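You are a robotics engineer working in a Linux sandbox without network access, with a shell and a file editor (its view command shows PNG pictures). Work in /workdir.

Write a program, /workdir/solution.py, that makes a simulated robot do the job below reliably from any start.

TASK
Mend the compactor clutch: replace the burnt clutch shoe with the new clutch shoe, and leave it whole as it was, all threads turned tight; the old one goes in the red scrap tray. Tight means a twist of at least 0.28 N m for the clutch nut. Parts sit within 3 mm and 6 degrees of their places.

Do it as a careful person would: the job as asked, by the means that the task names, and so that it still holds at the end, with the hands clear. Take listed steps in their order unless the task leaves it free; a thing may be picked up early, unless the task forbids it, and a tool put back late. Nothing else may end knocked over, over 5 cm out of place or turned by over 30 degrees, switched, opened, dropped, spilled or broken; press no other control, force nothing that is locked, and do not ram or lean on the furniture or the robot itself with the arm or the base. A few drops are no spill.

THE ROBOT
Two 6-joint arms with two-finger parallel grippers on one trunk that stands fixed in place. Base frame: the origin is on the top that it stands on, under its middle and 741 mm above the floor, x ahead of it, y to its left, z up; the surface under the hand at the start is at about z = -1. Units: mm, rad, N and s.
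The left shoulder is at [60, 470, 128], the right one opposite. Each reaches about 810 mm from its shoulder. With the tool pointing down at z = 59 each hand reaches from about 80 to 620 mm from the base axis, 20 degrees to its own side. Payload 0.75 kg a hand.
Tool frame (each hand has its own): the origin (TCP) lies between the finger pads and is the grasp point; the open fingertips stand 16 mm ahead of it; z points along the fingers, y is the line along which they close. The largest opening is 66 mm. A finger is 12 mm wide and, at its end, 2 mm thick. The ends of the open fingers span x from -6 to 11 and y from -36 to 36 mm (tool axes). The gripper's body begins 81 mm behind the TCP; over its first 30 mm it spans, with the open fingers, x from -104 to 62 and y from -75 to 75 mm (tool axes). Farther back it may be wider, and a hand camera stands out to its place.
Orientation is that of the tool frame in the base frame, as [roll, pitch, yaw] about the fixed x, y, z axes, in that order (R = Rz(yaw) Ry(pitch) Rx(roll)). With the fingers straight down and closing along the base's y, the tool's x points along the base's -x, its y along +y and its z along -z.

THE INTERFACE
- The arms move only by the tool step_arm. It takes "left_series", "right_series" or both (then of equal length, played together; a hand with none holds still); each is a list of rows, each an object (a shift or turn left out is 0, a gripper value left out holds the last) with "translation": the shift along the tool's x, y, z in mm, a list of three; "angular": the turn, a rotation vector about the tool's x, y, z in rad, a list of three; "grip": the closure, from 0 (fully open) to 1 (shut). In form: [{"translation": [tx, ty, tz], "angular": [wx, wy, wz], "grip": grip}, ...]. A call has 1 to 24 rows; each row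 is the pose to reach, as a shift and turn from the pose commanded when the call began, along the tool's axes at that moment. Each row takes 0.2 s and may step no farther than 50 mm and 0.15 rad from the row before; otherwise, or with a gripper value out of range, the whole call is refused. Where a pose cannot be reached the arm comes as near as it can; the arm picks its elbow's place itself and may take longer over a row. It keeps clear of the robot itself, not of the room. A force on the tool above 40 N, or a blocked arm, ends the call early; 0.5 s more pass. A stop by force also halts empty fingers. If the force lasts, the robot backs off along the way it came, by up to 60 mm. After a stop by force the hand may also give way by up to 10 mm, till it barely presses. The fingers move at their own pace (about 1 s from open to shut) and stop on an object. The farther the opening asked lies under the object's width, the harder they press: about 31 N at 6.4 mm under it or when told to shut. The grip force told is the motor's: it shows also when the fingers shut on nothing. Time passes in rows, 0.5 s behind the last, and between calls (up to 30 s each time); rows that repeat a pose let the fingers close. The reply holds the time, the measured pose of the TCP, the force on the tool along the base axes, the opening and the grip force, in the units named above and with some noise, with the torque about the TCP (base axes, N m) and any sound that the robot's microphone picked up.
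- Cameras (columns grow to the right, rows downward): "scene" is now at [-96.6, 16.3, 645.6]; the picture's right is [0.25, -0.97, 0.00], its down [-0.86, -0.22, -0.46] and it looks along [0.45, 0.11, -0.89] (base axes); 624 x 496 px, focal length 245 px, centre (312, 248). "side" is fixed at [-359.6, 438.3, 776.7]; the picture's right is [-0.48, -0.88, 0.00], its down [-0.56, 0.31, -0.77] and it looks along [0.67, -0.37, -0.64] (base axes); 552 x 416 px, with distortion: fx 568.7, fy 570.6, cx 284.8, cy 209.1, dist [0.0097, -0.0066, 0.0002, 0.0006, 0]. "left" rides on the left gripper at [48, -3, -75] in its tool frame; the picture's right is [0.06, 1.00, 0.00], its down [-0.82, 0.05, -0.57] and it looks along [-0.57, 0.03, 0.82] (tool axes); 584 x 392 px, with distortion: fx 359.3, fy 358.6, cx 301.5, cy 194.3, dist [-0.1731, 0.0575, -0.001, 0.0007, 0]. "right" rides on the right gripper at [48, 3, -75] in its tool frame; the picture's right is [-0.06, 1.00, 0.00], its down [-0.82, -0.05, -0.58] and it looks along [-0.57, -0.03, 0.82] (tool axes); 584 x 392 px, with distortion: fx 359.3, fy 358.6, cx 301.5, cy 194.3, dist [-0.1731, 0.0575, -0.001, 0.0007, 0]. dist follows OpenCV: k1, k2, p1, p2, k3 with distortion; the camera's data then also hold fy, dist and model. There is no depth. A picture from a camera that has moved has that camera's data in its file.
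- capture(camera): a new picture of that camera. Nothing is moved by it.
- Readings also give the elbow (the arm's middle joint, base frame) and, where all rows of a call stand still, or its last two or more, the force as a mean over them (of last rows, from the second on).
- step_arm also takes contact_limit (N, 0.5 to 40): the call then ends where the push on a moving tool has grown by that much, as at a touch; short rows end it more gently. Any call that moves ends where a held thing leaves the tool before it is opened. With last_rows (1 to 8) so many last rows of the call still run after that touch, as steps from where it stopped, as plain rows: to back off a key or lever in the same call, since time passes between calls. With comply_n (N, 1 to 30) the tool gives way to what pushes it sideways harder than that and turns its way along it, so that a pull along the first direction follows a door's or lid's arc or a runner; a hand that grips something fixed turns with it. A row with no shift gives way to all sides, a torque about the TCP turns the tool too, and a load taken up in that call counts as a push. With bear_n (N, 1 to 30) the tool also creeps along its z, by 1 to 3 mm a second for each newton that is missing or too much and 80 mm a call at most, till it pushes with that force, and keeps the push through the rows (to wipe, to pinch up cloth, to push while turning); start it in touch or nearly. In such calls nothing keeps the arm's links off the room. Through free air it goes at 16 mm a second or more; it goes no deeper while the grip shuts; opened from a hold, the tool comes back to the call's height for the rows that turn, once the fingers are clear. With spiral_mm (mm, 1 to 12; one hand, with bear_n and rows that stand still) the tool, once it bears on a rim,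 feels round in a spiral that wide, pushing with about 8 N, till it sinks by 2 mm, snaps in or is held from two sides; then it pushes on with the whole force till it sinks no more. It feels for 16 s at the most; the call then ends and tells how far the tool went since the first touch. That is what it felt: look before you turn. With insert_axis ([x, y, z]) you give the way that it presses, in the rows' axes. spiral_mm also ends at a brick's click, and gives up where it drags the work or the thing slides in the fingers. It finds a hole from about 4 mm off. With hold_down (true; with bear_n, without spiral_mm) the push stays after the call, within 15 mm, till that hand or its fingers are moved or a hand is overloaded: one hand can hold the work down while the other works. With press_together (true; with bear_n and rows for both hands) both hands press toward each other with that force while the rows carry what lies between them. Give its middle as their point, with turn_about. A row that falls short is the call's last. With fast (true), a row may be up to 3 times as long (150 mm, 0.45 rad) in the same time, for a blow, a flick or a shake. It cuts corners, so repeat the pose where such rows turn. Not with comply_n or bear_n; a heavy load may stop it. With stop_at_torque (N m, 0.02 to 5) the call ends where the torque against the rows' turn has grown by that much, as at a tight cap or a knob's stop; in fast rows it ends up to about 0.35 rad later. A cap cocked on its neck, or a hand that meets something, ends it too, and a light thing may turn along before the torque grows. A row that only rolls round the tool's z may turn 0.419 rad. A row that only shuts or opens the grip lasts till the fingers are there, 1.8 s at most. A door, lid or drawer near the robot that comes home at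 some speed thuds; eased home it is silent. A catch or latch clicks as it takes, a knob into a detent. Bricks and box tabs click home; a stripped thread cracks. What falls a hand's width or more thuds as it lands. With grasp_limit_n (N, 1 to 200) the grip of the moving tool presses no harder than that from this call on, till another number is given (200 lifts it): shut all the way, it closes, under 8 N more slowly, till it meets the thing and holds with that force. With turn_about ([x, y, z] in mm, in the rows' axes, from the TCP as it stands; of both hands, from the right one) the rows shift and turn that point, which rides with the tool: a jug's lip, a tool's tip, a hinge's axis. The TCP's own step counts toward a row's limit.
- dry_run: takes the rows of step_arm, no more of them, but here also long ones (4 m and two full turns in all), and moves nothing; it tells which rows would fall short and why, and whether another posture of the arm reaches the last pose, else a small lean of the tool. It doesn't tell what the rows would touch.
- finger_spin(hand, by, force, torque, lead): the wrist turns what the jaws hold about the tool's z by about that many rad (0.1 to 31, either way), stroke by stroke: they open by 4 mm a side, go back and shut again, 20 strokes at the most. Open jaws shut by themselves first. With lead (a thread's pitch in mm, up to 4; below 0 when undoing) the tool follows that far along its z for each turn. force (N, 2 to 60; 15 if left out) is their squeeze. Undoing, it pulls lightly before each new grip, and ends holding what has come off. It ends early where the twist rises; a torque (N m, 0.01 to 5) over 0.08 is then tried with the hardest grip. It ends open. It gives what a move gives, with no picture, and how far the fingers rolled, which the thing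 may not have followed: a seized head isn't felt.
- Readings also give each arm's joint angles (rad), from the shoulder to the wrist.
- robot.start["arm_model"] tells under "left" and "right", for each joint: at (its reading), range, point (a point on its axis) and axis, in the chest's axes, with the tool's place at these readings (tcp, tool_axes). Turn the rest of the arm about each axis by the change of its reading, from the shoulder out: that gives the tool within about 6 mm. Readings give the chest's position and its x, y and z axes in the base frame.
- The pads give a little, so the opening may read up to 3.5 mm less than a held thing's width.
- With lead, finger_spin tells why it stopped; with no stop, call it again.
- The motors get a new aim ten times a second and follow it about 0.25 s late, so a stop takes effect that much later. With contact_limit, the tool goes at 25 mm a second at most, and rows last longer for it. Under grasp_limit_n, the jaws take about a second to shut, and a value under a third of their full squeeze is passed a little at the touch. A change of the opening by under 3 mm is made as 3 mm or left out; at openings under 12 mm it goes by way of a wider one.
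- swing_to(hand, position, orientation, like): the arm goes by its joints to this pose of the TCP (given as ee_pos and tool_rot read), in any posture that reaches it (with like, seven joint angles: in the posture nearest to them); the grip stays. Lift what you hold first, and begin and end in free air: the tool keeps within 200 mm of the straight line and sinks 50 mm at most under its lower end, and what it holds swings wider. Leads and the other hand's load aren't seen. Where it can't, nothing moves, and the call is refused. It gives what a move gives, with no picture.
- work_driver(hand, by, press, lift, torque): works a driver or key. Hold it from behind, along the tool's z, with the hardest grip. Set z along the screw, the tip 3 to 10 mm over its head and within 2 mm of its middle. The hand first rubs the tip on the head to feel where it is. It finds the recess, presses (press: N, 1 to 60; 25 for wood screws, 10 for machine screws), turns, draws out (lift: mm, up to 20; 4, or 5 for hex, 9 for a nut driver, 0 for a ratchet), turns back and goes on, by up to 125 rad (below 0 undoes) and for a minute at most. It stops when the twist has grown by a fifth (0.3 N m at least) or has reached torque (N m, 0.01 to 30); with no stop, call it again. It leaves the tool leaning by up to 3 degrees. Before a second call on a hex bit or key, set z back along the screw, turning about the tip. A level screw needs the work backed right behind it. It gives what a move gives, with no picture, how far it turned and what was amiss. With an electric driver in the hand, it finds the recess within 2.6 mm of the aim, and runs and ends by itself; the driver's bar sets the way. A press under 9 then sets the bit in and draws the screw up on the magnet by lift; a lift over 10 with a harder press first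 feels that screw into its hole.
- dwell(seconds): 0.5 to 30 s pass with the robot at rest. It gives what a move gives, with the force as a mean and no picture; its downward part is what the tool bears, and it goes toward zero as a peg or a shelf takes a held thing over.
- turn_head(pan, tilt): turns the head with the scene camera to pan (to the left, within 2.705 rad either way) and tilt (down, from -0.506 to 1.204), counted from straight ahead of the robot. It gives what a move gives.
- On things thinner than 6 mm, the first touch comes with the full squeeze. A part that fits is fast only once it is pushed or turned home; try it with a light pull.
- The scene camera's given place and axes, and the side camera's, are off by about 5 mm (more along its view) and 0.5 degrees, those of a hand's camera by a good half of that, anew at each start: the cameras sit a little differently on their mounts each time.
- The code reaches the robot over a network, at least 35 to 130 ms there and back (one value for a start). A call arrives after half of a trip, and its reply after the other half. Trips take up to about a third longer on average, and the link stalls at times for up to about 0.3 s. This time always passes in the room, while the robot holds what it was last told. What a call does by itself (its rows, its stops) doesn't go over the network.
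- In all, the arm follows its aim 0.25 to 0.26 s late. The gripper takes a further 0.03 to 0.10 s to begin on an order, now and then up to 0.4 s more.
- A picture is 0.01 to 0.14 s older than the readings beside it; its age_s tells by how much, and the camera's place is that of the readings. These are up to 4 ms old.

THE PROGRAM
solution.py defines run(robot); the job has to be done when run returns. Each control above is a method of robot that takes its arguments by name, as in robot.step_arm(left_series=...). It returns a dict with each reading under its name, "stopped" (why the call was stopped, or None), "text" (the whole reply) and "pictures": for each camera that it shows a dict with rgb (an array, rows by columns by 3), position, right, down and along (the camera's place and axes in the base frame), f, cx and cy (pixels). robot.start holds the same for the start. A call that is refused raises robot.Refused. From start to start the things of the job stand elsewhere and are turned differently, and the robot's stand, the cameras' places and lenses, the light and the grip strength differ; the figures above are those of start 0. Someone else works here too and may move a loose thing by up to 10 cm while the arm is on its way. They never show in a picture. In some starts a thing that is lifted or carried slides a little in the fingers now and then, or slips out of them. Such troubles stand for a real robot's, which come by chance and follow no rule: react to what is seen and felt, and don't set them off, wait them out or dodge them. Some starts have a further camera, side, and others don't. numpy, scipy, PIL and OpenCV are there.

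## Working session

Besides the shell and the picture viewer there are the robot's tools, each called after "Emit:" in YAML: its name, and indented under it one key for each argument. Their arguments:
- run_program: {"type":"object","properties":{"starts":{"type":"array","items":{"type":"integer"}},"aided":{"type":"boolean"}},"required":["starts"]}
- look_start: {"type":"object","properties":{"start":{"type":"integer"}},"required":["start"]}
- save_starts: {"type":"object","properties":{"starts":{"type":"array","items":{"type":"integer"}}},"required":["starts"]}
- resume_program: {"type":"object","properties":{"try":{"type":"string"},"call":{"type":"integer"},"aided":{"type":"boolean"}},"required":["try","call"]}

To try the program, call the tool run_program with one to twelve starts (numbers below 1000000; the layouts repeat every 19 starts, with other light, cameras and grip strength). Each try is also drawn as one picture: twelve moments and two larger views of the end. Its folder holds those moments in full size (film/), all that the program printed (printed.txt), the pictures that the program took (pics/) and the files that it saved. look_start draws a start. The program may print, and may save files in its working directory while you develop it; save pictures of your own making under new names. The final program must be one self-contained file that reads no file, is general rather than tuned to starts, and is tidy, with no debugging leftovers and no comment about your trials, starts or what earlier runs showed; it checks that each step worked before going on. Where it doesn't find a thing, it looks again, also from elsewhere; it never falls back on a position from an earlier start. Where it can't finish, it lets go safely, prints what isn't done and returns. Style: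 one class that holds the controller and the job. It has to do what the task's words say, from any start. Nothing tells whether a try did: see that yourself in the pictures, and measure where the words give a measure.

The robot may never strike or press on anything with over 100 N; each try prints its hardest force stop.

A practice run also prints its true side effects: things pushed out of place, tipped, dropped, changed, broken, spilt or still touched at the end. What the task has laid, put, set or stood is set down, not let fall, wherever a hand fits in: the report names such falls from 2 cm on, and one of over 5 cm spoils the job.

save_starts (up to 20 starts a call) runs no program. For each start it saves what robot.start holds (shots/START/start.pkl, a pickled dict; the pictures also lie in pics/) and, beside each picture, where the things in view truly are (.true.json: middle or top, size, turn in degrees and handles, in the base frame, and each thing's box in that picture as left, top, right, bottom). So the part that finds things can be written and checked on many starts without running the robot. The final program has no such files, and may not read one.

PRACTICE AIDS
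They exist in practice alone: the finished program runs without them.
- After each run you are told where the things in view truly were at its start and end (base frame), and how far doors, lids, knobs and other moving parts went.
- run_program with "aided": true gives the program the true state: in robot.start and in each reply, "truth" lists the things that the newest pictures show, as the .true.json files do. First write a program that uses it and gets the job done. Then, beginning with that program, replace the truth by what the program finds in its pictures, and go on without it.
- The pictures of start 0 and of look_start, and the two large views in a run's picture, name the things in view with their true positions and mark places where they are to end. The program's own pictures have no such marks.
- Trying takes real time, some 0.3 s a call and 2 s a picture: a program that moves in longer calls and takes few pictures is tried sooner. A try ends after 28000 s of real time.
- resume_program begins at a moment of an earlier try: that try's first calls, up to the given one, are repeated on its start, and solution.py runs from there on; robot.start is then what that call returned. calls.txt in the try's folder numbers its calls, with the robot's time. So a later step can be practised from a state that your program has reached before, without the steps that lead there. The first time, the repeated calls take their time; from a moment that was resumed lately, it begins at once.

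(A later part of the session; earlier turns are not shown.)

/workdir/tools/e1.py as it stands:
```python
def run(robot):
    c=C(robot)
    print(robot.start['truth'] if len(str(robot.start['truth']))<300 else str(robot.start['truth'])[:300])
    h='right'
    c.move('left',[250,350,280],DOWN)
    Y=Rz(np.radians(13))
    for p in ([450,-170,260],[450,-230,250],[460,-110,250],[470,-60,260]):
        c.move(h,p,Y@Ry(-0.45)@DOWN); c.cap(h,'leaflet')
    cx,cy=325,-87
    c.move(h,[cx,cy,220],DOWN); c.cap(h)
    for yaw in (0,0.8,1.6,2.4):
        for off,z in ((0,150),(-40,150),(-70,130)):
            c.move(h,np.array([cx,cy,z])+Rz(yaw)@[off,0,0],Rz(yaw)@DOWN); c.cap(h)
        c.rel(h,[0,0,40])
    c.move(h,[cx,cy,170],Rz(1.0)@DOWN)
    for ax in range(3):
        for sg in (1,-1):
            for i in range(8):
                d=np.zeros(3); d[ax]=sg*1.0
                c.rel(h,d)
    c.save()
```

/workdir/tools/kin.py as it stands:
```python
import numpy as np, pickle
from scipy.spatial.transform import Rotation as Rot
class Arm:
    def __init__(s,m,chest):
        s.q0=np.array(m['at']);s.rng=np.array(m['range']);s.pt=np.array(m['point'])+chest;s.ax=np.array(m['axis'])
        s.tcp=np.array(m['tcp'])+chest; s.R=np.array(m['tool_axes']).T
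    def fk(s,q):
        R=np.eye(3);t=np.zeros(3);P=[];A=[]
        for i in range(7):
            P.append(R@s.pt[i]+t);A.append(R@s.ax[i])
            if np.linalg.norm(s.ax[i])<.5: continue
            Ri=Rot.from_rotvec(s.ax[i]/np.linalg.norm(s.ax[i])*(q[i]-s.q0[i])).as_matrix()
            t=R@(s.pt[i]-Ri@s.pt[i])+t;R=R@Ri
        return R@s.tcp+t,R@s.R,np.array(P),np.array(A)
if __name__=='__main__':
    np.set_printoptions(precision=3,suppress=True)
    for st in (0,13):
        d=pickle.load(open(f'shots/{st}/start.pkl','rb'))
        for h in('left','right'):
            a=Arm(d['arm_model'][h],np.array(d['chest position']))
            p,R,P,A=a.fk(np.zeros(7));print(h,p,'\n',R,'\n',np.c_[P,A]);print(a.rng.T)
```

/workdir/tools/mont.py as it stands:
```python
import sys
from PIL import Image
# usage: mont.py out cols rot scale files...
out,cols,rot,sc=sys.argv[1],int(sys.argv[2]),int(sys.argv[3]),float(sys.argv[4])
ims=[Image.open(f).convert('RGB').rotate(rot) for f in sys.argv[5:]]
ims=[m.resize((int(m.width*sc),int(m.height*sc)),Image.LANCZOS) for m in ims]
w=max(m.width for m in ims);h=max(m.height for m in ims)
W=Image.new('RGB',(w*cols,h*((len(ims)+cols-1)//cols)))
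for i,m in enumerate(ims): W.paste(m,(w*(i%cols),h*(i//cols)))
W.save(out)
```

```bash
cd /workdir; cut -c1-150 runs/004_start1/printed.txt | head -58; ls runs/004_start1 runs/004_start1/pics | tr '\n' ' '
```

```text
[{'name': 'clutch shoe', 'centre': [252.0, 15.0, 0.0], 'size': [23.0, 77.0, 20.0], 'yaw': -62.0, 'tilt': 0, 'foot_top_z': [-10.0, 10.0]}, {'name': 'cl
2.6 move l at [249.  347.6 281.2] err [-1.  -2.4  1.2] [-0.49  0.06  0.09] F [1.0, -0.8, 0.8] T [0.0, -0.03, 0.05] gap 65.9 0.0 
4.1 move r at [ 449.3 -167.1  253.4] err [-0.7  2.9 -6.6] [-0.02  0.94 -0.22] F [2.0, 2.6, 1.5] T [0.02, 0.03, -0.02] gap 65.9 0.1 
5.4 move r at [ 449.1 -226.6  245.3] err [-0.9  3.4 -4.7] [ 0.07  0.54 -0.1 ] F [2.9, 2.1, 0.9] T [-0.03, 0.02, -0.03] gap 65.9 0.0 
7.0 move r at [ 457.  -112.   248.5] err [-3.  -2.  -1.5] [0.04 0.19 0.14] F [-1.8, -2.8, -1.0] T [-0.01, 0.0, 0.04] gap 65.9 0.1 
8.2 move r at [468.9 -58.8 259.5] err [-1.1  1.2 -0.5] [ 0.24  0.23 -0.28] F [-3.0, -3.3, -1.3] T [0.04, 0.02, -0.04] gap 65.9 0.0 
10.0 move r at [330.  -85.9 213.1] err [ 5.   1.1 -6.9] [-0.55  0.17  0.21] F [1.9, 2.9, 0.8] T [-0.02, -0.01, 0.03] gap 65.9 0.1 
11.2 move r at [328.5 -86.5 151.2] err [3.5 0.5 1.2] [0.09 0.   0.09] F [1.3, 0.8, 0.3] T [-0.03, -0.03, 0.01] gap 65.9 0.0 
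12.3 move r at [288.3 -86.8 145.5] err [ 3.3  0.2 -4.5] [-0.38  0.29  0.32] F [1.7, 3.3, 0.5] T [0.02, -0.01, 0.03] gap 65.9 0.0 
13.3 move r at [257.4 -87.  126.6] err [ 2.4  0.  -3.4] [-0.49  0.17  0.21] F [1.2, 2.5, 0.0] T [-0.01, 0.03, 0.04] gap 65.9 0.2 
14.3 move r at [256.  -89.8 161.2] err [ 1.  -2.8 -8.8] [-1.01  0.51  0.1 ] F [0.5, 0.4, -1.3] T [0.02, 0.03, 0.03] gap 65.9 0.0 
16.5 move r at [323.2 -87.9 151. ] err [-1.8 -0.9  1. ] [-0.18 -0.11 -0.14] F [-0.7, -1.0, 0.2] T [-0.04, -0.01, -0.06] gap 65.9 0.1 
17.5 move r at [ 299.9 -114.6  147.2] err [ 2.77  1.09 -2.8 ] [-0.35  0.05 -0.14] F [0.5, 2.8, 0.0] T [0.02, 0.04, 0.01] gap 65.9 0.0 
18.6 move r at [ 279.3 -137.   127.2] err [ 3.07  0.21 -2.8 ] [-0.35  0.05 -0.25] F [1.4, 2.4, 0.4] T [0.02, 0.02, 0.05] gap 65.9 0.0 
19.6 move r at [ 277.7 -140.2  162.4] err [ 1.47 -2.99 -7.6 ] [-0.76  0.37 -0.25] F [0.7, -0.1, -0.1] T [-0.01, 0.01, 0.04] gap 65.9 0.2 
21.6 move r at [321.4 -87.3 151.6] err [-3.6 -0.3  1.6] [-0.    0.09 -0.08] F [-1.1, -2.4, -1.6] T [-0.03, -0.04, 0.01] gap 65.9 0.0 
22.6 move r at [ 326.3 -124.5  145.6] err [ 0.13  2.48 -4.4 ] [-0.41  0.37 -0.2 ] F [1.6, 2.6, -0.6] T [-0.02, 0.0, 0.01] gap 65.9 0.1 
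23.6 move r at [ 327.  -153.2  126.6] err [-0.04  3.77 -3.4 ] [-0.3   0.48 -0.08] F [2.0, 3.0, 0.3] T [0.0, 0.01, -0.01] gap 65.9 0.2 
24.7 move r at [ 325.4 -156.6  161.2] err [-1.64  0.37 -8.8 ] [-0.6   0.82  0.03] F [0.6, 1.1, -0.7] T [0.0, 0.03, -0.05] gap 65.9 0.1 
26.6 move r at [325.2 -90.3 150.9] err [ 0.2 -3.3  0.9] [ 0.07 -0.06 -0.71] F [-2.1, -2.3, -0.8] T [0.01, -0.01, -0.02] gap 65.9 0.0 
27.7 move r at [ 353.8 -112.7  147.2] err [-0.7   1.32 -2.8 ] [-0.14 -0.02 -0.02] F [2.2, 2.5, 0.5] T [0.01, 0.03, 0.02] gap 65.9 0.1 
28.7 move r at [ 376.2 -132.9  131.7] err [-0.42  1.38  1.7 ] [ 0.16 -0.3  -0.02] F [0.3, 2.0, 0.1] T [-0.04, 0.03, -0.02] gap 65.9 0.2 
29.8 move r at [ 374.9 -134.4  159.3] err [ -1.72  -0.12 -10.7 ] [-0.95  0.71 -0.02] F [0.6, 0.0, -1.0] T [-0.02, 0.0, -0.03] gap 65.9 0.1 
32.5 move r at [325.8 -90.4 170.6] err [ 0.8 -3.4  0.6] [-0.24  0.05  0.32] F [-0.8, -1.7, 0.7] T [0.03, -0.01, 0.02] gap 65.9 0.1 
33.3 move r at [326.4 -89.7 170.8] err [ 0.4 -2.7  0.8] [-0.15 -0.02  0.32] F [-1.4, -2.0, -1.6] T [-0.01, 0.03, 0.03] gap 65.9 0.0 
34.1 move r at [326.7 -89.1 171. ] err [-0.3 -2.1  1. ] [-0.05 -0.08  0.32] F [-1.7, -2.8, -1.9] T [0.02, -0.01, -0.02] gap 65.9 0.1 
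34.8 move r at [326.7 -89.1 171. ] err [-1.3 -2.1  1. ] [-0.05 -0.08  0.32] F [-1.3, -3.5, -0.1] T [0.06, 0.0, 0.04] gap 65.9 0.0 
35.6 move r at [327.1 -89.1 170.1] err [-1.9 -2.1  0.1] [-0.15 -0.02  0.32] F [-1.1, -2.1, -1.1] T [0.01, -0.02, 0.02] gap 65.9 0.0 
36.4 move r at [327.3 -88.  170.1] err [-2.7 -1.   0.1] [-0.15 -0.02  0.32] F [-2.1, -2.0, -0.7] T [0.01, -0.02, -0.04] gap 65.9 0.0 
37.1 move r at [327.5 -87.7 170.1] err [-3.5 -0.7  0.1] [-0.05 -0.08  0.32] F [-1.7, -1.5, -1.6] T [0.05, -0.05, -0.01] gap 65.9 0.1 
37.9 move r at [328.6 -87.1 170.2] err [-3.4 -0.1  0.2] [-0.05 -0.08  0.32] F [-1.7, -2.2, -1.0] T [0.02, 0.0, -0.04] gap 65.9 0.0 
38.6 move r at [329.2 -87.4 170.4] err [-3.8 -0.4  0.4] [-0.05 -0.08  0.32] F [-2.0, -2.5, -0.8] T [0.04, 0.03, -0.02] gap 65.9 0.0 
39.4 move r at [329.3 -87.3 170.5] err [-2.7 -0.3  0.5] [-0.05 -0.08  0.32] F [-1.4, -2.2, 0.1] T [0.02, -0.02, -0.02] gap 65.9 0.1 
40.2 move r at [329.3 -87.3 170.5] err [-1.7 -0.3  0.5] [-0.05 -0.08  0.32] F [-1.1, -1.4, -1.7] T [0.0, -0.01, 0.0] gap 65.9 0.0 
40.9 move r at [329.3 -87.3 170.5] err [-0.7 -0.3  0.5] [-0.05 -0.08  0.32] F [-1.3, -1.7, 0.4] T [0.01, -0.06, -0.02] gap 65.9 0.0 
41.7 move r at [329.3 -87.3 170.5] err [ 0.3 -0.3  0.5] [-0.05 -0.08  0.32] F [0.0, -0.5, 0.0] T [-0.03, -0.01, 0.04] gap 65.9 0.1 
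42.5 move r at [329.5 -87.1 170.5] err [ 1.5 -0.1  0.5] [ 0.05 -0.14  0.32] F [1.1, 1.4, 0.9] T [0.01, 0.05, 0.01] gap 65.9 0.0 
43.2 move r at [329.5 -87.1 170.5] err [ 2.5 -0.1  0.5] [ 0.05 -0.14  0.32] F [0.6, 0.8, 1.2] T [-0.01, 0.01, -0.01] gap 65.9 0.0 
44.0 move r at [329.6 -87.  170.5] err [3.6 0.  0.5] [ 0.05 -0.14  0.21] F [1.1, 0.8, 0.7] T [-0.01, -0.01, 0.02] gap 65.9 0.1 
44.8 move r at [328.7 -87.3 169.3] err [ 3.7 -0.3 -0.7] [-0.15 -0.02  0.21] F [1.9, 1.9, 0.2] T [0.01, -0.02, 0.02] gap 65.9 0.1 
45.5 move r at [327.7 -86.5 169. ] err [ 2.7 -0.5 -1. ] [-0.05 -0.08  0.21] F [1.6, 1.3, 0.8] T [-0.06, 0.03, 0.02] gap 65.9 0.0 
46.3 move r at [327.1 -86.6 169.1] err [ 2.1 -1.6 -0.9] [-0.15 -0.02  0.21] F [-0.2, -0.7, -0.3] T [-0.01, -0.03, 0.04] gap 65.9 0.0 
47.1 move r at [326.8 -86.5 169.1] err [ 1.8 -2.5 -0.9] [-0.19  0.02  0.21] F [-1.3, -0.8, 0.0] T [-0.04, -0.02, 0.06] gap 65.9 0.0 
47.8 move r at [326.4 -85.8 169. ] err [ 1.4 -2.8 -1. ] [-0.19  0.02  0.21] F [-1.8, -1.3, -1.1] T [0.02, -0.02, 0.01] gap 65.9 0.1 
48.6 move r at [326.5 -85.1 171.4] err [ 1.5 -3.1  1.4] [-0.05 -0.08  0.21] F [-2.3, -2.3, -1.1] T [-0.01, 0.04, 0.0] gap 65.9 0.0 
49.4 move r at [327.  -84.4 171.8] err [ 2.  -3.4  1.8] [-0.05 -0.08  0.21] F [-1.4, -1.9, -1.9] T [0.04, -0.05, 0.01] gap 65.9 0.0 
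50.1 move r at [327.3 -84.  171.1] err [ 2.3 -4.   1.1] [-0.05 -0.08  0.21] F [-1.8, -3.2, -1.6] T [0.03, -0.01, 0.03] gap 65.9 0.0 
50.9 move r at [327.5 -82.6 171.5] err [ 2.5 -3.6  1.5] [-0.05 -0.08  0.21] F [-2.9, -2.9, -0.4] T [0.03, -0.03, 0.01] gap 65.9 0.1 
51.6 move r at [327.5 -82.1 171.5] err [ 2.5 -2.1  1.5] [ 0.05 -0.14  0.21] F [0.4, -0.9, 0.6] T [-0.01, 0.06, 0.04] gap 65.9 0.0 
52.4 move r at [327.6 -81.7 171.3] err [ 2.6 -0.7  1.3] [ 0.14 -0.2   0.21] F [1.0, 1.1, 0.6] T [0.0, -0.03, 0.02] gap 65.9 0.1 
53.2 move r at [327.6 -81.9 170.8] err [2.6 0.1 0.8] [ 0.14 -0.2   0.21] F [0.9, 0.3, 0.4] T [-0.05, 0.0, 0.01] gap 65.9 0.0 
53.9 move r at [327.1 -82.5 169.5] err [ 2.1  0.5 -0.5] [-0.05 -0.08  0.21] F [1.0, 1.9, 0.7] T [-0.01, 0.01, 0.0] gap 65.9 0.1 
54.7 move r at [327.1 -82.5 169.5] err [ 2.1  1.5 -0.5] [-0.05 -0.08  0.21] F [0.6, 1.9, 1.0] T [0.0, 0.03, -0.02] gap 65.9 0.1 
55.5 move r at [326.7 -83.3 167.6] err [ 1.7  1.7 -2.4] [-0.19  0.02  0.21] F [1.3, 1.7, 0.1] T [-0.04, 0.02, -0.01] gap 65.9 0.0 
56.2 move r at [326.1 -83.6 166.5] err [ 1.1  2.4 -3.5] [-0.39  0.14  0.21] F [1.7, 1.9, 0.2] T [-0.02, 0.03, -0.01] gap 65.9 0.0 
57.0 move r at [325.5 -84.5 164.3] err [ 0.5  2.5 -5.7] [-0.63  0.29  0.21] F [1.4, 2.8, 1.6] T [0.0, 0.0, 0.0] gap 65.9 0.1 
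57.8 move r at [325.4 -84.7 164.5] err [ 0.4  2.3 -6.5] [-0.63  0.29  0.21] F [0.6, 1.8, 0.0] T [0.02, -0.04, -0.03] gap 65.9 0.0 
58.5 move r at [325.1 -85.3 165. ] err [ 0.1  1.7 -7. ] [-0.82  0.42  0.21] F [1.5, 2.0, -0.1] T [-0.01, -0.03, -0.04] gap 65.9 0.0 
runs/004_start1: calls.txt film film.png log.pkl pics printed.txt solution.py  runs/004_start1/pics: 000_left.json 000_left.png 000_right.json 000_right.png 000_scene.json 000_scene.png 000_side.json 000_side.png 003_right.json 003_right.png 006_right.json 006_right.png 008_right.json 008_right.png 010_right.json 010_right.png 012_right.json 012_right.png 015_right.json 015_right.png 017_right.json 017_right.png 019_right.json 019_right.png 023_right.json 023_right.png 025_right.json 025_right.png 027_right.json 027_right.png 031_right.json 031_right.png 033_right.json 033_right.png 035_right.json 035_right.png 039_right.json 039_right.png 041_right.json 041_right.png 043_right.json 043_right.png 
```

```bash
cd /workdir; P=runs/004_start1/pics; python3 tools/mont.py view/a.png 2 180 1.4 $P/003_right.png $P/006_right.png $P/008_right.png $P/010_right.png;  python3 tools/mont.py view/b.png 3 0 1 $P/012_right.png $P/015_right.png $P/017_right.png $P/019_right.png $P/023_right.png $P/025_right.png $P/033_right.png $P/039_right.png $P/043_right.png
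```

```text
(no output)
```

View /workdir/view/a.png

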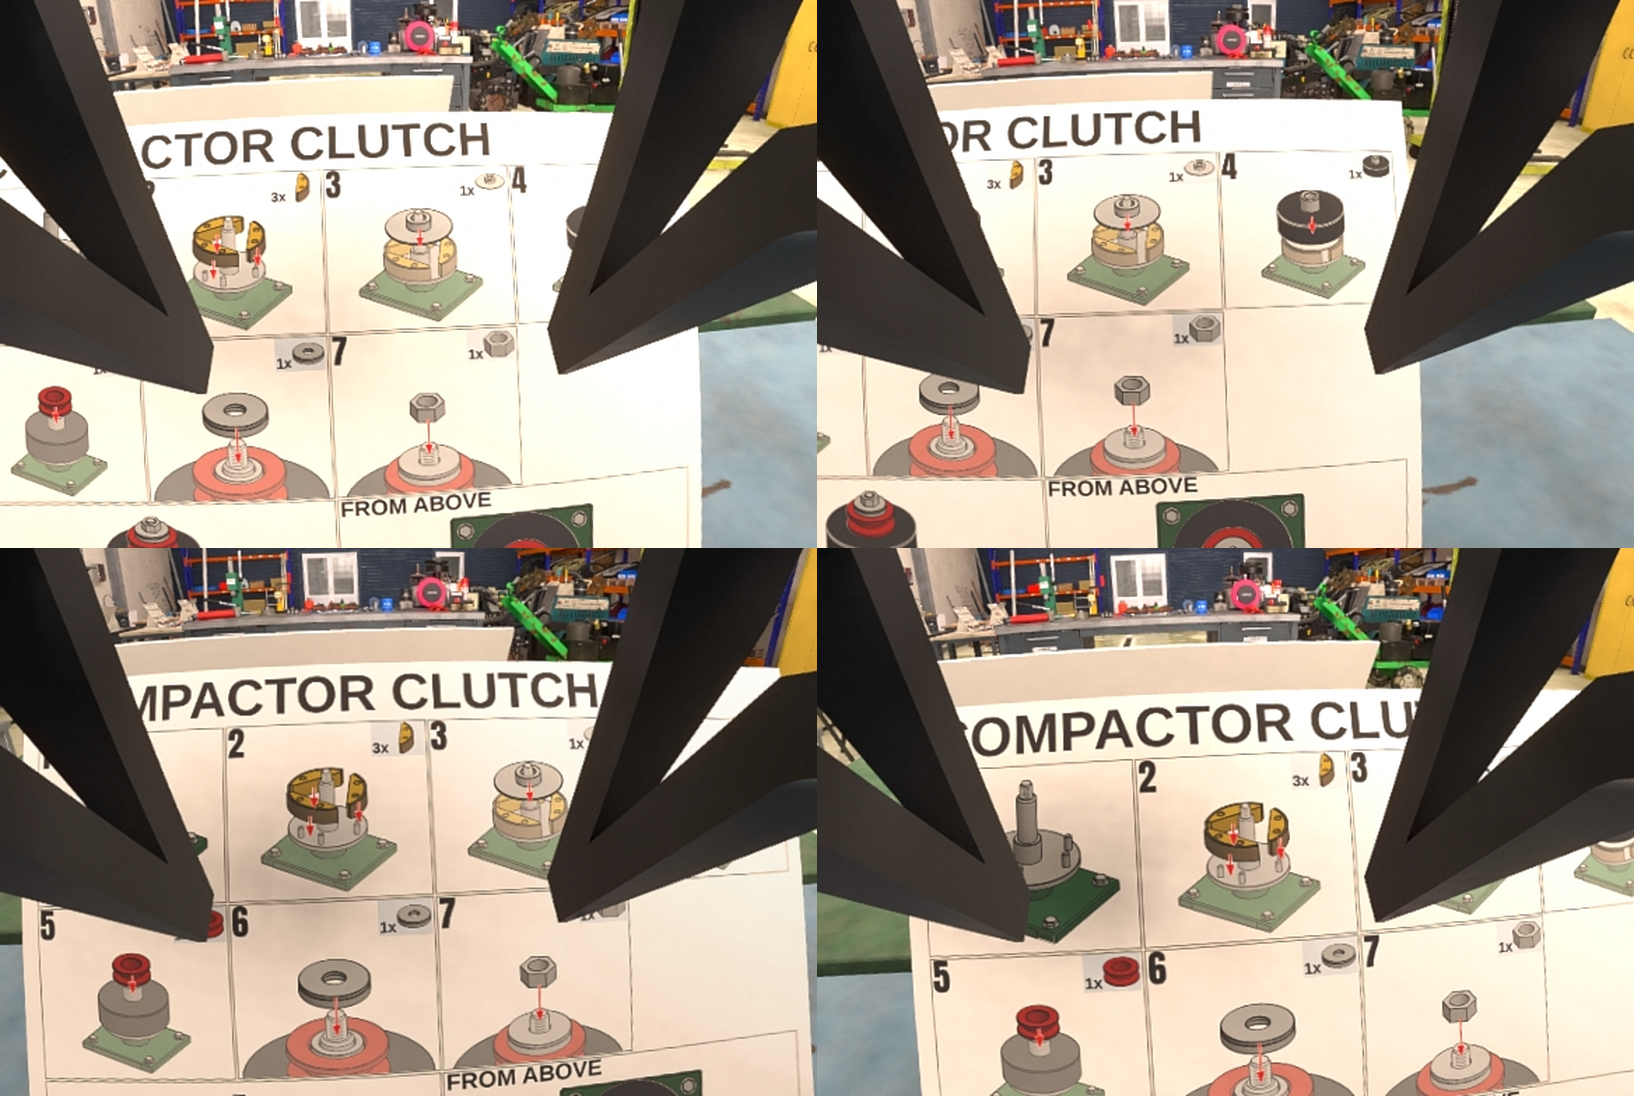

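View /workdir/view/b.png

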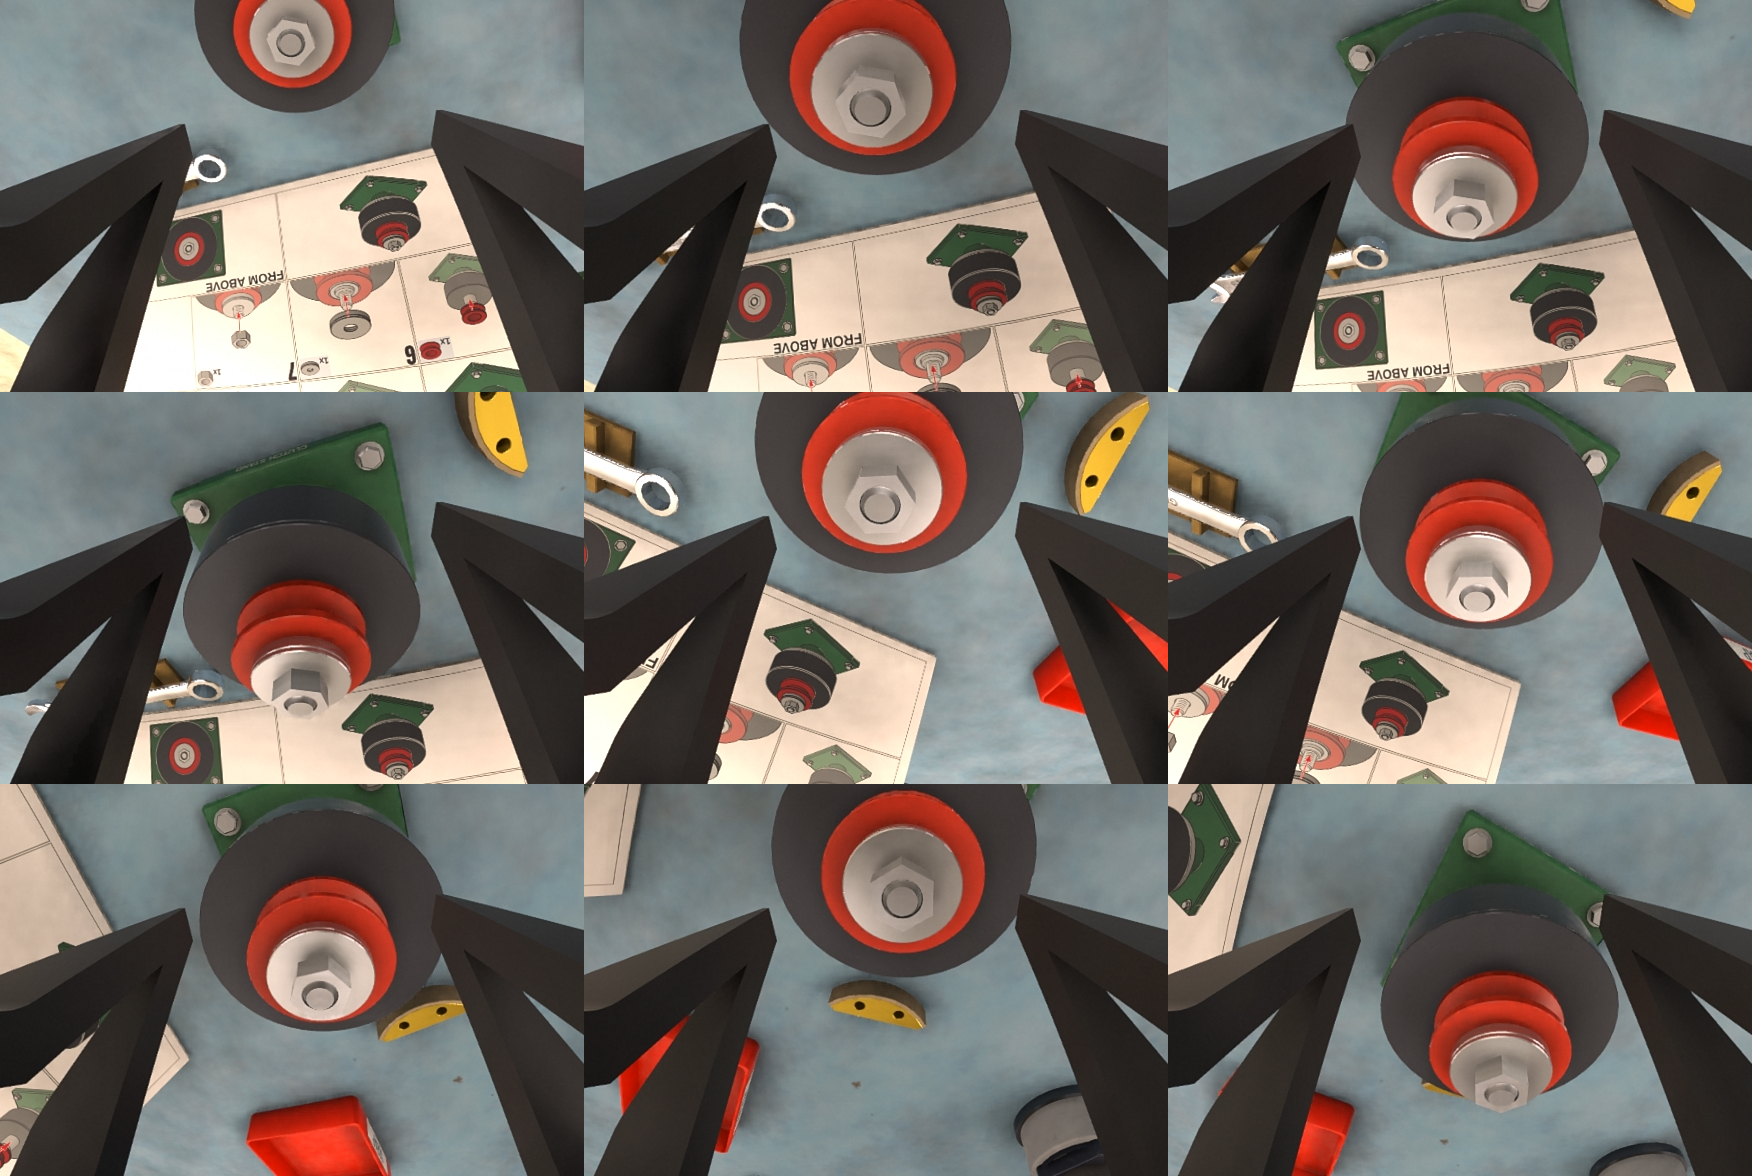

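```bash
cd /workdir
python3 - <<'EOF'
import pickle,numpy as np
L=pickle.load(open('runs/004_start1/log.pkl','rb'))
print(len(L)); e=L[5]
print({k:v for k,v in e['pic'].items() if k!='rgb'}); print(e['truth'][:3]); print(e['read'].keys())
for e in L[4:]: print(e['read']['right_joint angles'], np.round(np.array(e['read']['right_joint angles'])/(2*np.pi/4096),1))
for s in range(19):
    d=pickle.load(open(f'shots/{s}/start.pkl','rb'))
    print(s,[(c,p['rgb'].shape[:2],p['f']) for c,p in d['pictures'].items()], d['pictures']['right'].get('dist'))
import cv2
cv2.imwrite('view/a.png',cv2.resize(L[7]['pic']['rgb'][10:350,140:450,::-1],None,fx=3.5,fy=3.5,interpolation=cv2.INTER_CUBIC))
EOF
```

```text
17
{'position': array([282. , -85.2, 224.8]), 'right': array([0.0581, 0.9983, 0.0019]), 'down': array([ 0.8174, -0.0486,  0.5739]), 'along': array([ 0.573 , -0.0318, -0.8189]), 'f': 359.3, 'cx': 301.5, 'cy': 194.3, 'fy': 358.6, 'dist': array([-0.1731,  0.0575, -0.001 ,  0.0007,  0.    ]), 'model': 'radial', 'age_s': 0.107}
[{'name': 'clutch shoe', 'centre': [252.0, 15.0, 0.0], 'size': [23.0, 77.0, 20.0], 'yaw': -62.0, 'tilt': 0, 'foot_top_z': [-10.0, 10.0]}, {'name': 'clutch drum', 'centre': [325.0, -87.0, 69.0], 'size': [109.0, 109.0, 60.0], 'yaw': -75.0, 'tilt': 0, 'foot_top_z': [39.0, 99.0]}, {'name': 'belt sheave', 'centre': [325.0, -87.0, 87.0], 'size': [58.0, 58.0, 22.0], 'yaw': -75.0, 'tilt': 0, 'foot_top_z': [76.0, 98.0]}]
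dict_keys(['stopped', 'time', 'left_ee_pos', 'left_tool_rot', 'left_contact_force', 'left_torque', 'left_finger_gap', 'left_gripper_force', 'left_joint angles', 'left_elbow', 'right_ee_pos', 'right_tool_rot', 'right_contact_force', 'right_torque', 'right_finger_gap', 'right_gripper_force', 'right_joint angles', 'right_elbow', "right joints allow a turn about the tool's z of", 'chest position', 'chest axes', 'head pan, tilt', 'truth'])
[0.96, 0.407, 0.0, 1.056, -0.002, 1.689, 0.955] [ 625.8  265.3    0.   688.4   -1.3 1101.1  622.6]
[0.96, 0.393, 0.0, 1.285, 0.002, 1.464, 0.956] [625.8 256.2   0.  837.7   1.3 954.4 623.2]
[1.033, 0.323, 0.0, 1.408, 0.0, 1.419, 1.026] [673.4 210.6   0.  917.9   0.  925.  668.8]
[1.094, 0.286, 0.0, 1.529, 0.0, 1.335, 1.089] [713.2 186.4   0.  996.8   0.  870.3 709.9]
[0.969, 0.379, 0.0, 1.306, -0.002, 1.461, 0.171] [631.7 247.1   0.  851.4  -1.3 952.4 111.5]
[0.977, 0.262, 0.0, 1.496, -0.002, 1.391, 0.18] [636.9 170.8   0.  975.2  -1.3 906.8 117.3]
[0.99, 0.18, 0.0, 1.681, -0.002, 1.286, 0.194] [ 645.4  117.3    0.  1095.8   -1.3  838.3  126.5]
[0.972, 0.377, 0.0, 1.307, 0.0, 1.459, -0.628] [ 633.6  245.8    0.   852.     0.   951.1 -409.4]
[0.913, 0.291, 0.0, 1.457, 0.002, 1.403, -0.686] [ 595.2  189.7    0.   949.8    1.3  914.6 -447.2]
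[0.869, 0.232, 0.0, 1.609, 0.002, 1.311, -0.731] [ 566.5  151.2    0.  1048.9    1.3  854.6 -476.5]
[0.962, 0.374, 0.0, 1.314, -0.002, 1.452, -1.426] [ 627.1  243.8    0.   856.6   -1.3  946.6 -929.6]
[0.883, 0.377, 0.0, 1.321, -0.002, 1.447, -1.515] [ 575.6  245.8    0.   861.2   -1.3  943.3 -987.6]
[0.819, 0.377, 0.0, 1.372, -0.002, 1.388, -1.583] [  533.9   245.8     0.    894.4    -1.3   904.8 -1032. ]
0 [('scene', (496, 624), 244.7), ('right', (392, 584), 359.3), ('left', (392, 584), 359.3), ('side', (416, 552), 568.7)] [-0.1731  0.0575 -0.001   0.0007  0.    ]
1 [('scene', (496, 624), 246.8), ('right', (392, 584), 359.3), ('left', (392, 584), 359.3), ('side', (416, 552), 452.9)] [-0.1731  0.0575 -0.001   0.0007  0.    ]
2 [('scene', (496, 624), 278.9), ('right', (392, 584), 359.3), ('left', (392, 584), 359.3), ('side', (416, 552), 485.6)] [-0.1731  0.0575 -0.001   0.0007  0.    ]
3 [('scene', (496, 624), 259.8), ('right', (392, 584), 359.3), ('left', (392, 584), 359.3), ('side', (416, 552), 568.7)] [-0.1731  0.0575 -0.001   0.0007  0.    ]
4 [('scene', (496, 624), 324.5), ('right', (392, 584), 359.3), ('left', (392, 584), 359.3), ('side', (416, 552), 568.7)] [-0.1731  0.0575 -0.001   0.0007  0.    ]
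5 [('scene', (496, 624), 253.8), ('right', (392, 584), 359.3), ('left', (392, 584), 359.3), ('side', (416, 552), 457.4)] [-0.1731  0.0575 -0.001   0.0007  0.    ]
6 [('scene', (496, 624), 239.8), ('right', (392, 584), 359.3), ('left', (392, 584), 359.3), ('side', (416, 552), 568.7)] [-0.1731  0.0575 -0.001   0.0007  0.    ]
7 [('scene', (496, 624), 260.2), ('right', (392, 584), 359.3), ('left', (392, 584), 359.3), ('side', (416, 552), 568.7)] [-0.1731  0.0575 -0.001   0.0007  0.    ]
8 [('scene', (496, 624), 294.3), ('right', (392, 584), 359.3), ('left', (392, 584), 359.3), ('side', (416, 552), 568.7)] [-0.1731  0.0575 -0.001   0.0007  0.    ]
9 [('scene', (496, 624), 259.2), ('right', (392, 584), 359.3), ('left', (392, 584), 359.3), ('side', (416, 552), 568.7)] [-0.1731  0.0575 -0.001   0.0007  0.    ]
10 [('scene', (496, 624), 271.6), ('right', (392, 584), 359.3), ('left', (392, 584), 359.3), ('side', (416, 552), 568.7)] [-0.1731  0.0575 -0.001   0.0007  0.    ]
11 [('scene', (496, 624), 291.2), ('right', (392, 584), 359.3), ('left', (392, 584), 359.3), ('side', (416, 552), 441.6)] [-0.1731  0.0575 -0.001   0.0007  0.    ]
12 [('scene', (496, 624), 265.1), ('right', (392, 584), 359.3), ('left', (392, 584), 359.3), ('side', (416, 552), 557.7)] [-0.1731  0.0575 -0.001   0.0007  0.    ]
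13 [('scene', (496, 624), 250.5), ('right', (392, 584), 359.3), ('left', (392, 584), 359.3), ('side', (416, 552), 568.7)] [-0.1731  0.0575 -0.001   0.0007  0.    ]
14 [('scene', (496, 624), 270.9), ('right', (392, 584), 359.3), ('left', (392, 584), 359.3), ('side', (416, 552), 519.8)] [-0.1731  0.0575 -0.001   0.0007  0.    ]
15 [('scene', (496, 624), 252.5), ('right', (392, 584), 359.3), ('left', (392, 584), 359.3), ('side', (416, 552), 568.7)] [-0.1731  0.0575 -0.001   0.0007  0.    ]
16 [('scene', (496, 624), 241.4), ('right', (392, 584), 359.3), ('left', (392, 584), 359.3), ('side', (416, 552), 568.7)] [-0.1731  0.0575 -0.001   0.0007  0.    ]
17 [('scene', (496, 624), 247.2), ('right', (392, 584), 359.3), ('left', (392, 584), 359.3), ('side', (416, 552), 505.9)] [-0.1731  0.0575 -0.001   0.0007  0.    ]
18 [('scene', (496, 624), 243.4), ('right', (392, 584), 359.3), ('left', (392, 584), 359.3), ('side', (416, 552), 532.9)] [-0.1731  0.0575 -0.001   0.0007  0.    ]
```

View /workdir/view/a.png

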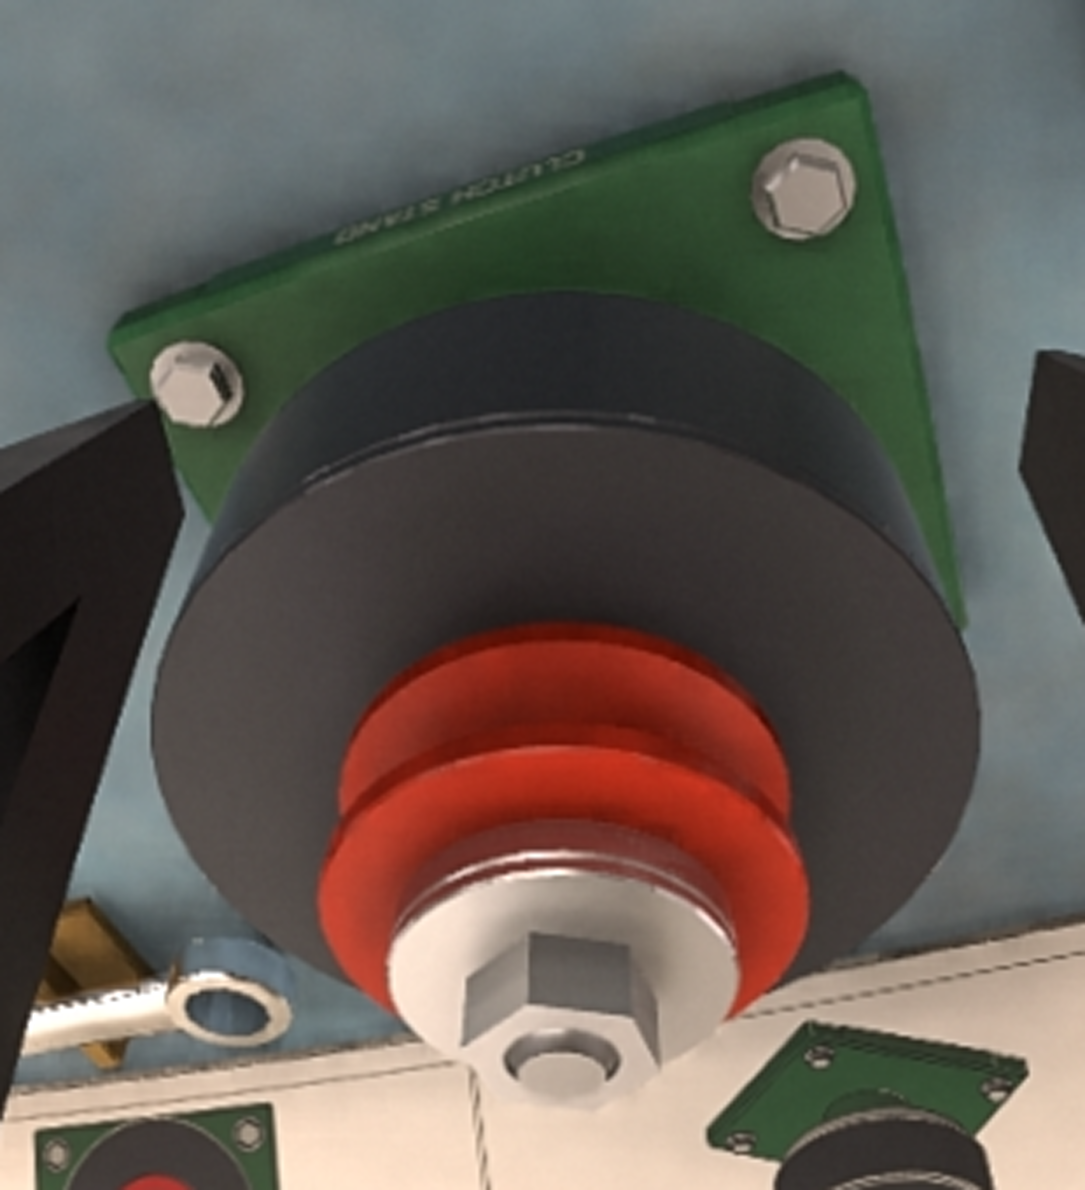

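```bash
cd /workdir; cat > tools/ef.py <<'EOF'
"""offline edge fitting helpers"""
import numpy as np, cv2, pickle
from scipy.spatial.transform import Rotation as Rot
from scipy.optimize import least_squares
from scipy.ndimage import map_coordinates
np.set_printoptions(precision=2,suppress=True,linewidth=170)
def rot(v): return cv2.Rodrigues(np.asarray(v,float))[0]
def rv(R): return Rot.from_matrix(R).as_rotvec()
def Rz(a): return rot([0,0,a])
def camRt(p):
    R=np.array([p['right'],p['down'],p['along']]).T
    u,_,v=np.linalg.svd(R); return u@v,np.array(p['position'],float)
def proj(p,R,t,P):
    c=(P-t)@R; x=c[...,0]/c[...,2]; y=c[...,1]/c[...,2]
    k1,k2,p1,p2,k3=p.get('dist',np.zeros(5)); r2=x*x+y*y; s=1+r2*(k1+r2*(k2+r2*k3))
    return np.stack([p['f']*(x*s+2*p1*x*y+p2*(r2+2*x*x))+p['cx'],p.get('fy',p['f'])*(y*s+p1*(r2+2*y*y)+2*p2*x*y)+p['cy']],-1)
def ray(p,R,uv):
    K=np.array([[p['f'],0,p['cx']],[0,p.get('fy',p['f']),p['cy']],[0,0,1]])
    n=cv2.undistortPointsIter(np.array(uv,float).reshape(-1,1,2),K,np.array(p.get('dist',np.zeros(5)),float),None,None,(3,30,1e-9)).reshape(-1,2)
    return np.c_[n,np.ones(len(n))]@R.T
def onz(p,R,t,uv,z):
    d=ray(p,R,uv); return t+d*((z-t[2])/d[:,2])[:,None]
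def hidden(P,eye,cyls):
    h=np.zeros(len(P),bool); D=eye-P
    for (cx,cy,r,z0,z1) in cyls:
        r=r-.3;z0=z0+.2;z1=z1-.2
        a=np.clip((z0-P[:,2])/D[:,2],0,1);b=np.clip((z1-P[:,2])/D[:,2],0,1)
        lo,hi=np.minimum(a,b),np.maximum(a,b)
        q=P[:,:2]-[cx,cy]; s=np.clip(-(q*D[:,:2]).sum(1)/(D[:,:2]**2).sum(1),lo,hi)
        h|=(hi>lo)&(np.linalg.norm(q+D[:,:2]*s[:,None],axis=1)<r)
    return h
def prep(p): return cv2.GaussianBlur(p['rgb'].astype(np.float32),(0,0),.6)
def search(img,uv,n,reach):
    s=np.arange(-reach-1,reach+1.01,.5); t=np.c_[-n[:,1],n[:,0]]
    prof=0
    for k in(-1.2,0,1.2):
        xy=(uv[:,None]+n[:,None]*s[None,:,None]+k*t[:,None]).astype(np.float32)
        prof=prof+cv2.remap(img,xy[...,0],xy[...,1],cv2.INTER_LINEAR,borderMode=cv2.BORDER_REPLICATE)/3
    g=np.linalg.norm(prof[:,2:]-prof[:,:-2],axis=2); s=s[1:-1]
    pk=(g[:,1:-1]>=g[:,2:])&(g[:,1:-1]>g[:,:-2])
    sc=np.where(pk,np.sqrt(g[:,1:-1])*np.exp(-.5*(s[1:-1]/(.7*reach))**2),0)
    i=sc.argmax(1)+1;j=np.arange(len(uv))
    a,b,c=g[j,i-1],g[j,i],g[j,i+1]
    off=s[i]+.25*(a-c)/np.minimum(a-2*b+c,-1e-6)
    return off,np.where(sc.max(1)>0,b,0)
def ring(r,z,n=90,c=(0,0)):
    a=np.arange(n)*2*np.pi/n
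    return np.c_[c[0]+r*np.cos(a),c[1]+r*np.sin(a),np.full(n,z)],np.c_[-np.sin(a),np.cos(a),0*a]
def seg(a,b,n=20):
    a=np.array(a,float);b=np.array(b,float);s=(np.arange(n)+.5)/n
    return a+(b-a)*s[:,None],np.tile((b-a)/np.linalg.norm(b-a),(n,1))
def show(p,pts,sc=2.5,box=None):
    im=cv2.resize(p['rgb'][...,::-1],None,fx=sc,fy=sc,interpolation=cv2.INTER_CUBIC)
    for uv,col in pts:
        for u in uv:
            if np.abs(u).max()<5000: cv2.circle(im,tuple(np.round(((u+.5)*sc-.5)*16).astype(int)),14,col,-1,cv2.LINE_AA,4)
    if box: im=im[int(box[1]*sc):int(box[3]*sc),int(box[0]*sc):int(box[2]*sc)]
    return im
def tile(ims,cols,fn):
    h=max(i.shape[0] for i in ims);w=max(i.shape[1] for i in ims)
    W=np.zeros((h*((len(ims)+cols-1)//cols),w*cols,3),np.uint8)
    for k,i in enumerate(ims): W[h*(k//cols):h*(k//cols)+i.shape[0],w*(k%cols):w*(k%cols)+i.shape[1]]=i
    cv2.imwrite(fn,W)
EOF
cat > tools/t1.py <<'EOF'
import sys; sys.path.insert(0,'tools')
from ef import *
L=pickle.load(open('runs/004_start1/log.pkl','rb'))[4:]
O=np.array([325,-87,-10.]); yaw=np.radians(-75)
ims=[]
for e in [L[i] for i in(0,1,3,5,10,12)]:
    p=e['pic'];R,t=camRt(p)
    P=np.vstack([ring(54.5,86)[0],ring(54.5,49)[0],ring(29,108)[0],ring(29,86)[0],ring(20,117)[0],ring(6,127)[0]])+O
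    ims.append(show(p,[(proj(p,R,t,P),(0,255,0))],1.4,(100,0,500,340)))
tile(ims,3,'view/a.png')
EOF
python3 tools/t1.py
```

```text
(no output)
```

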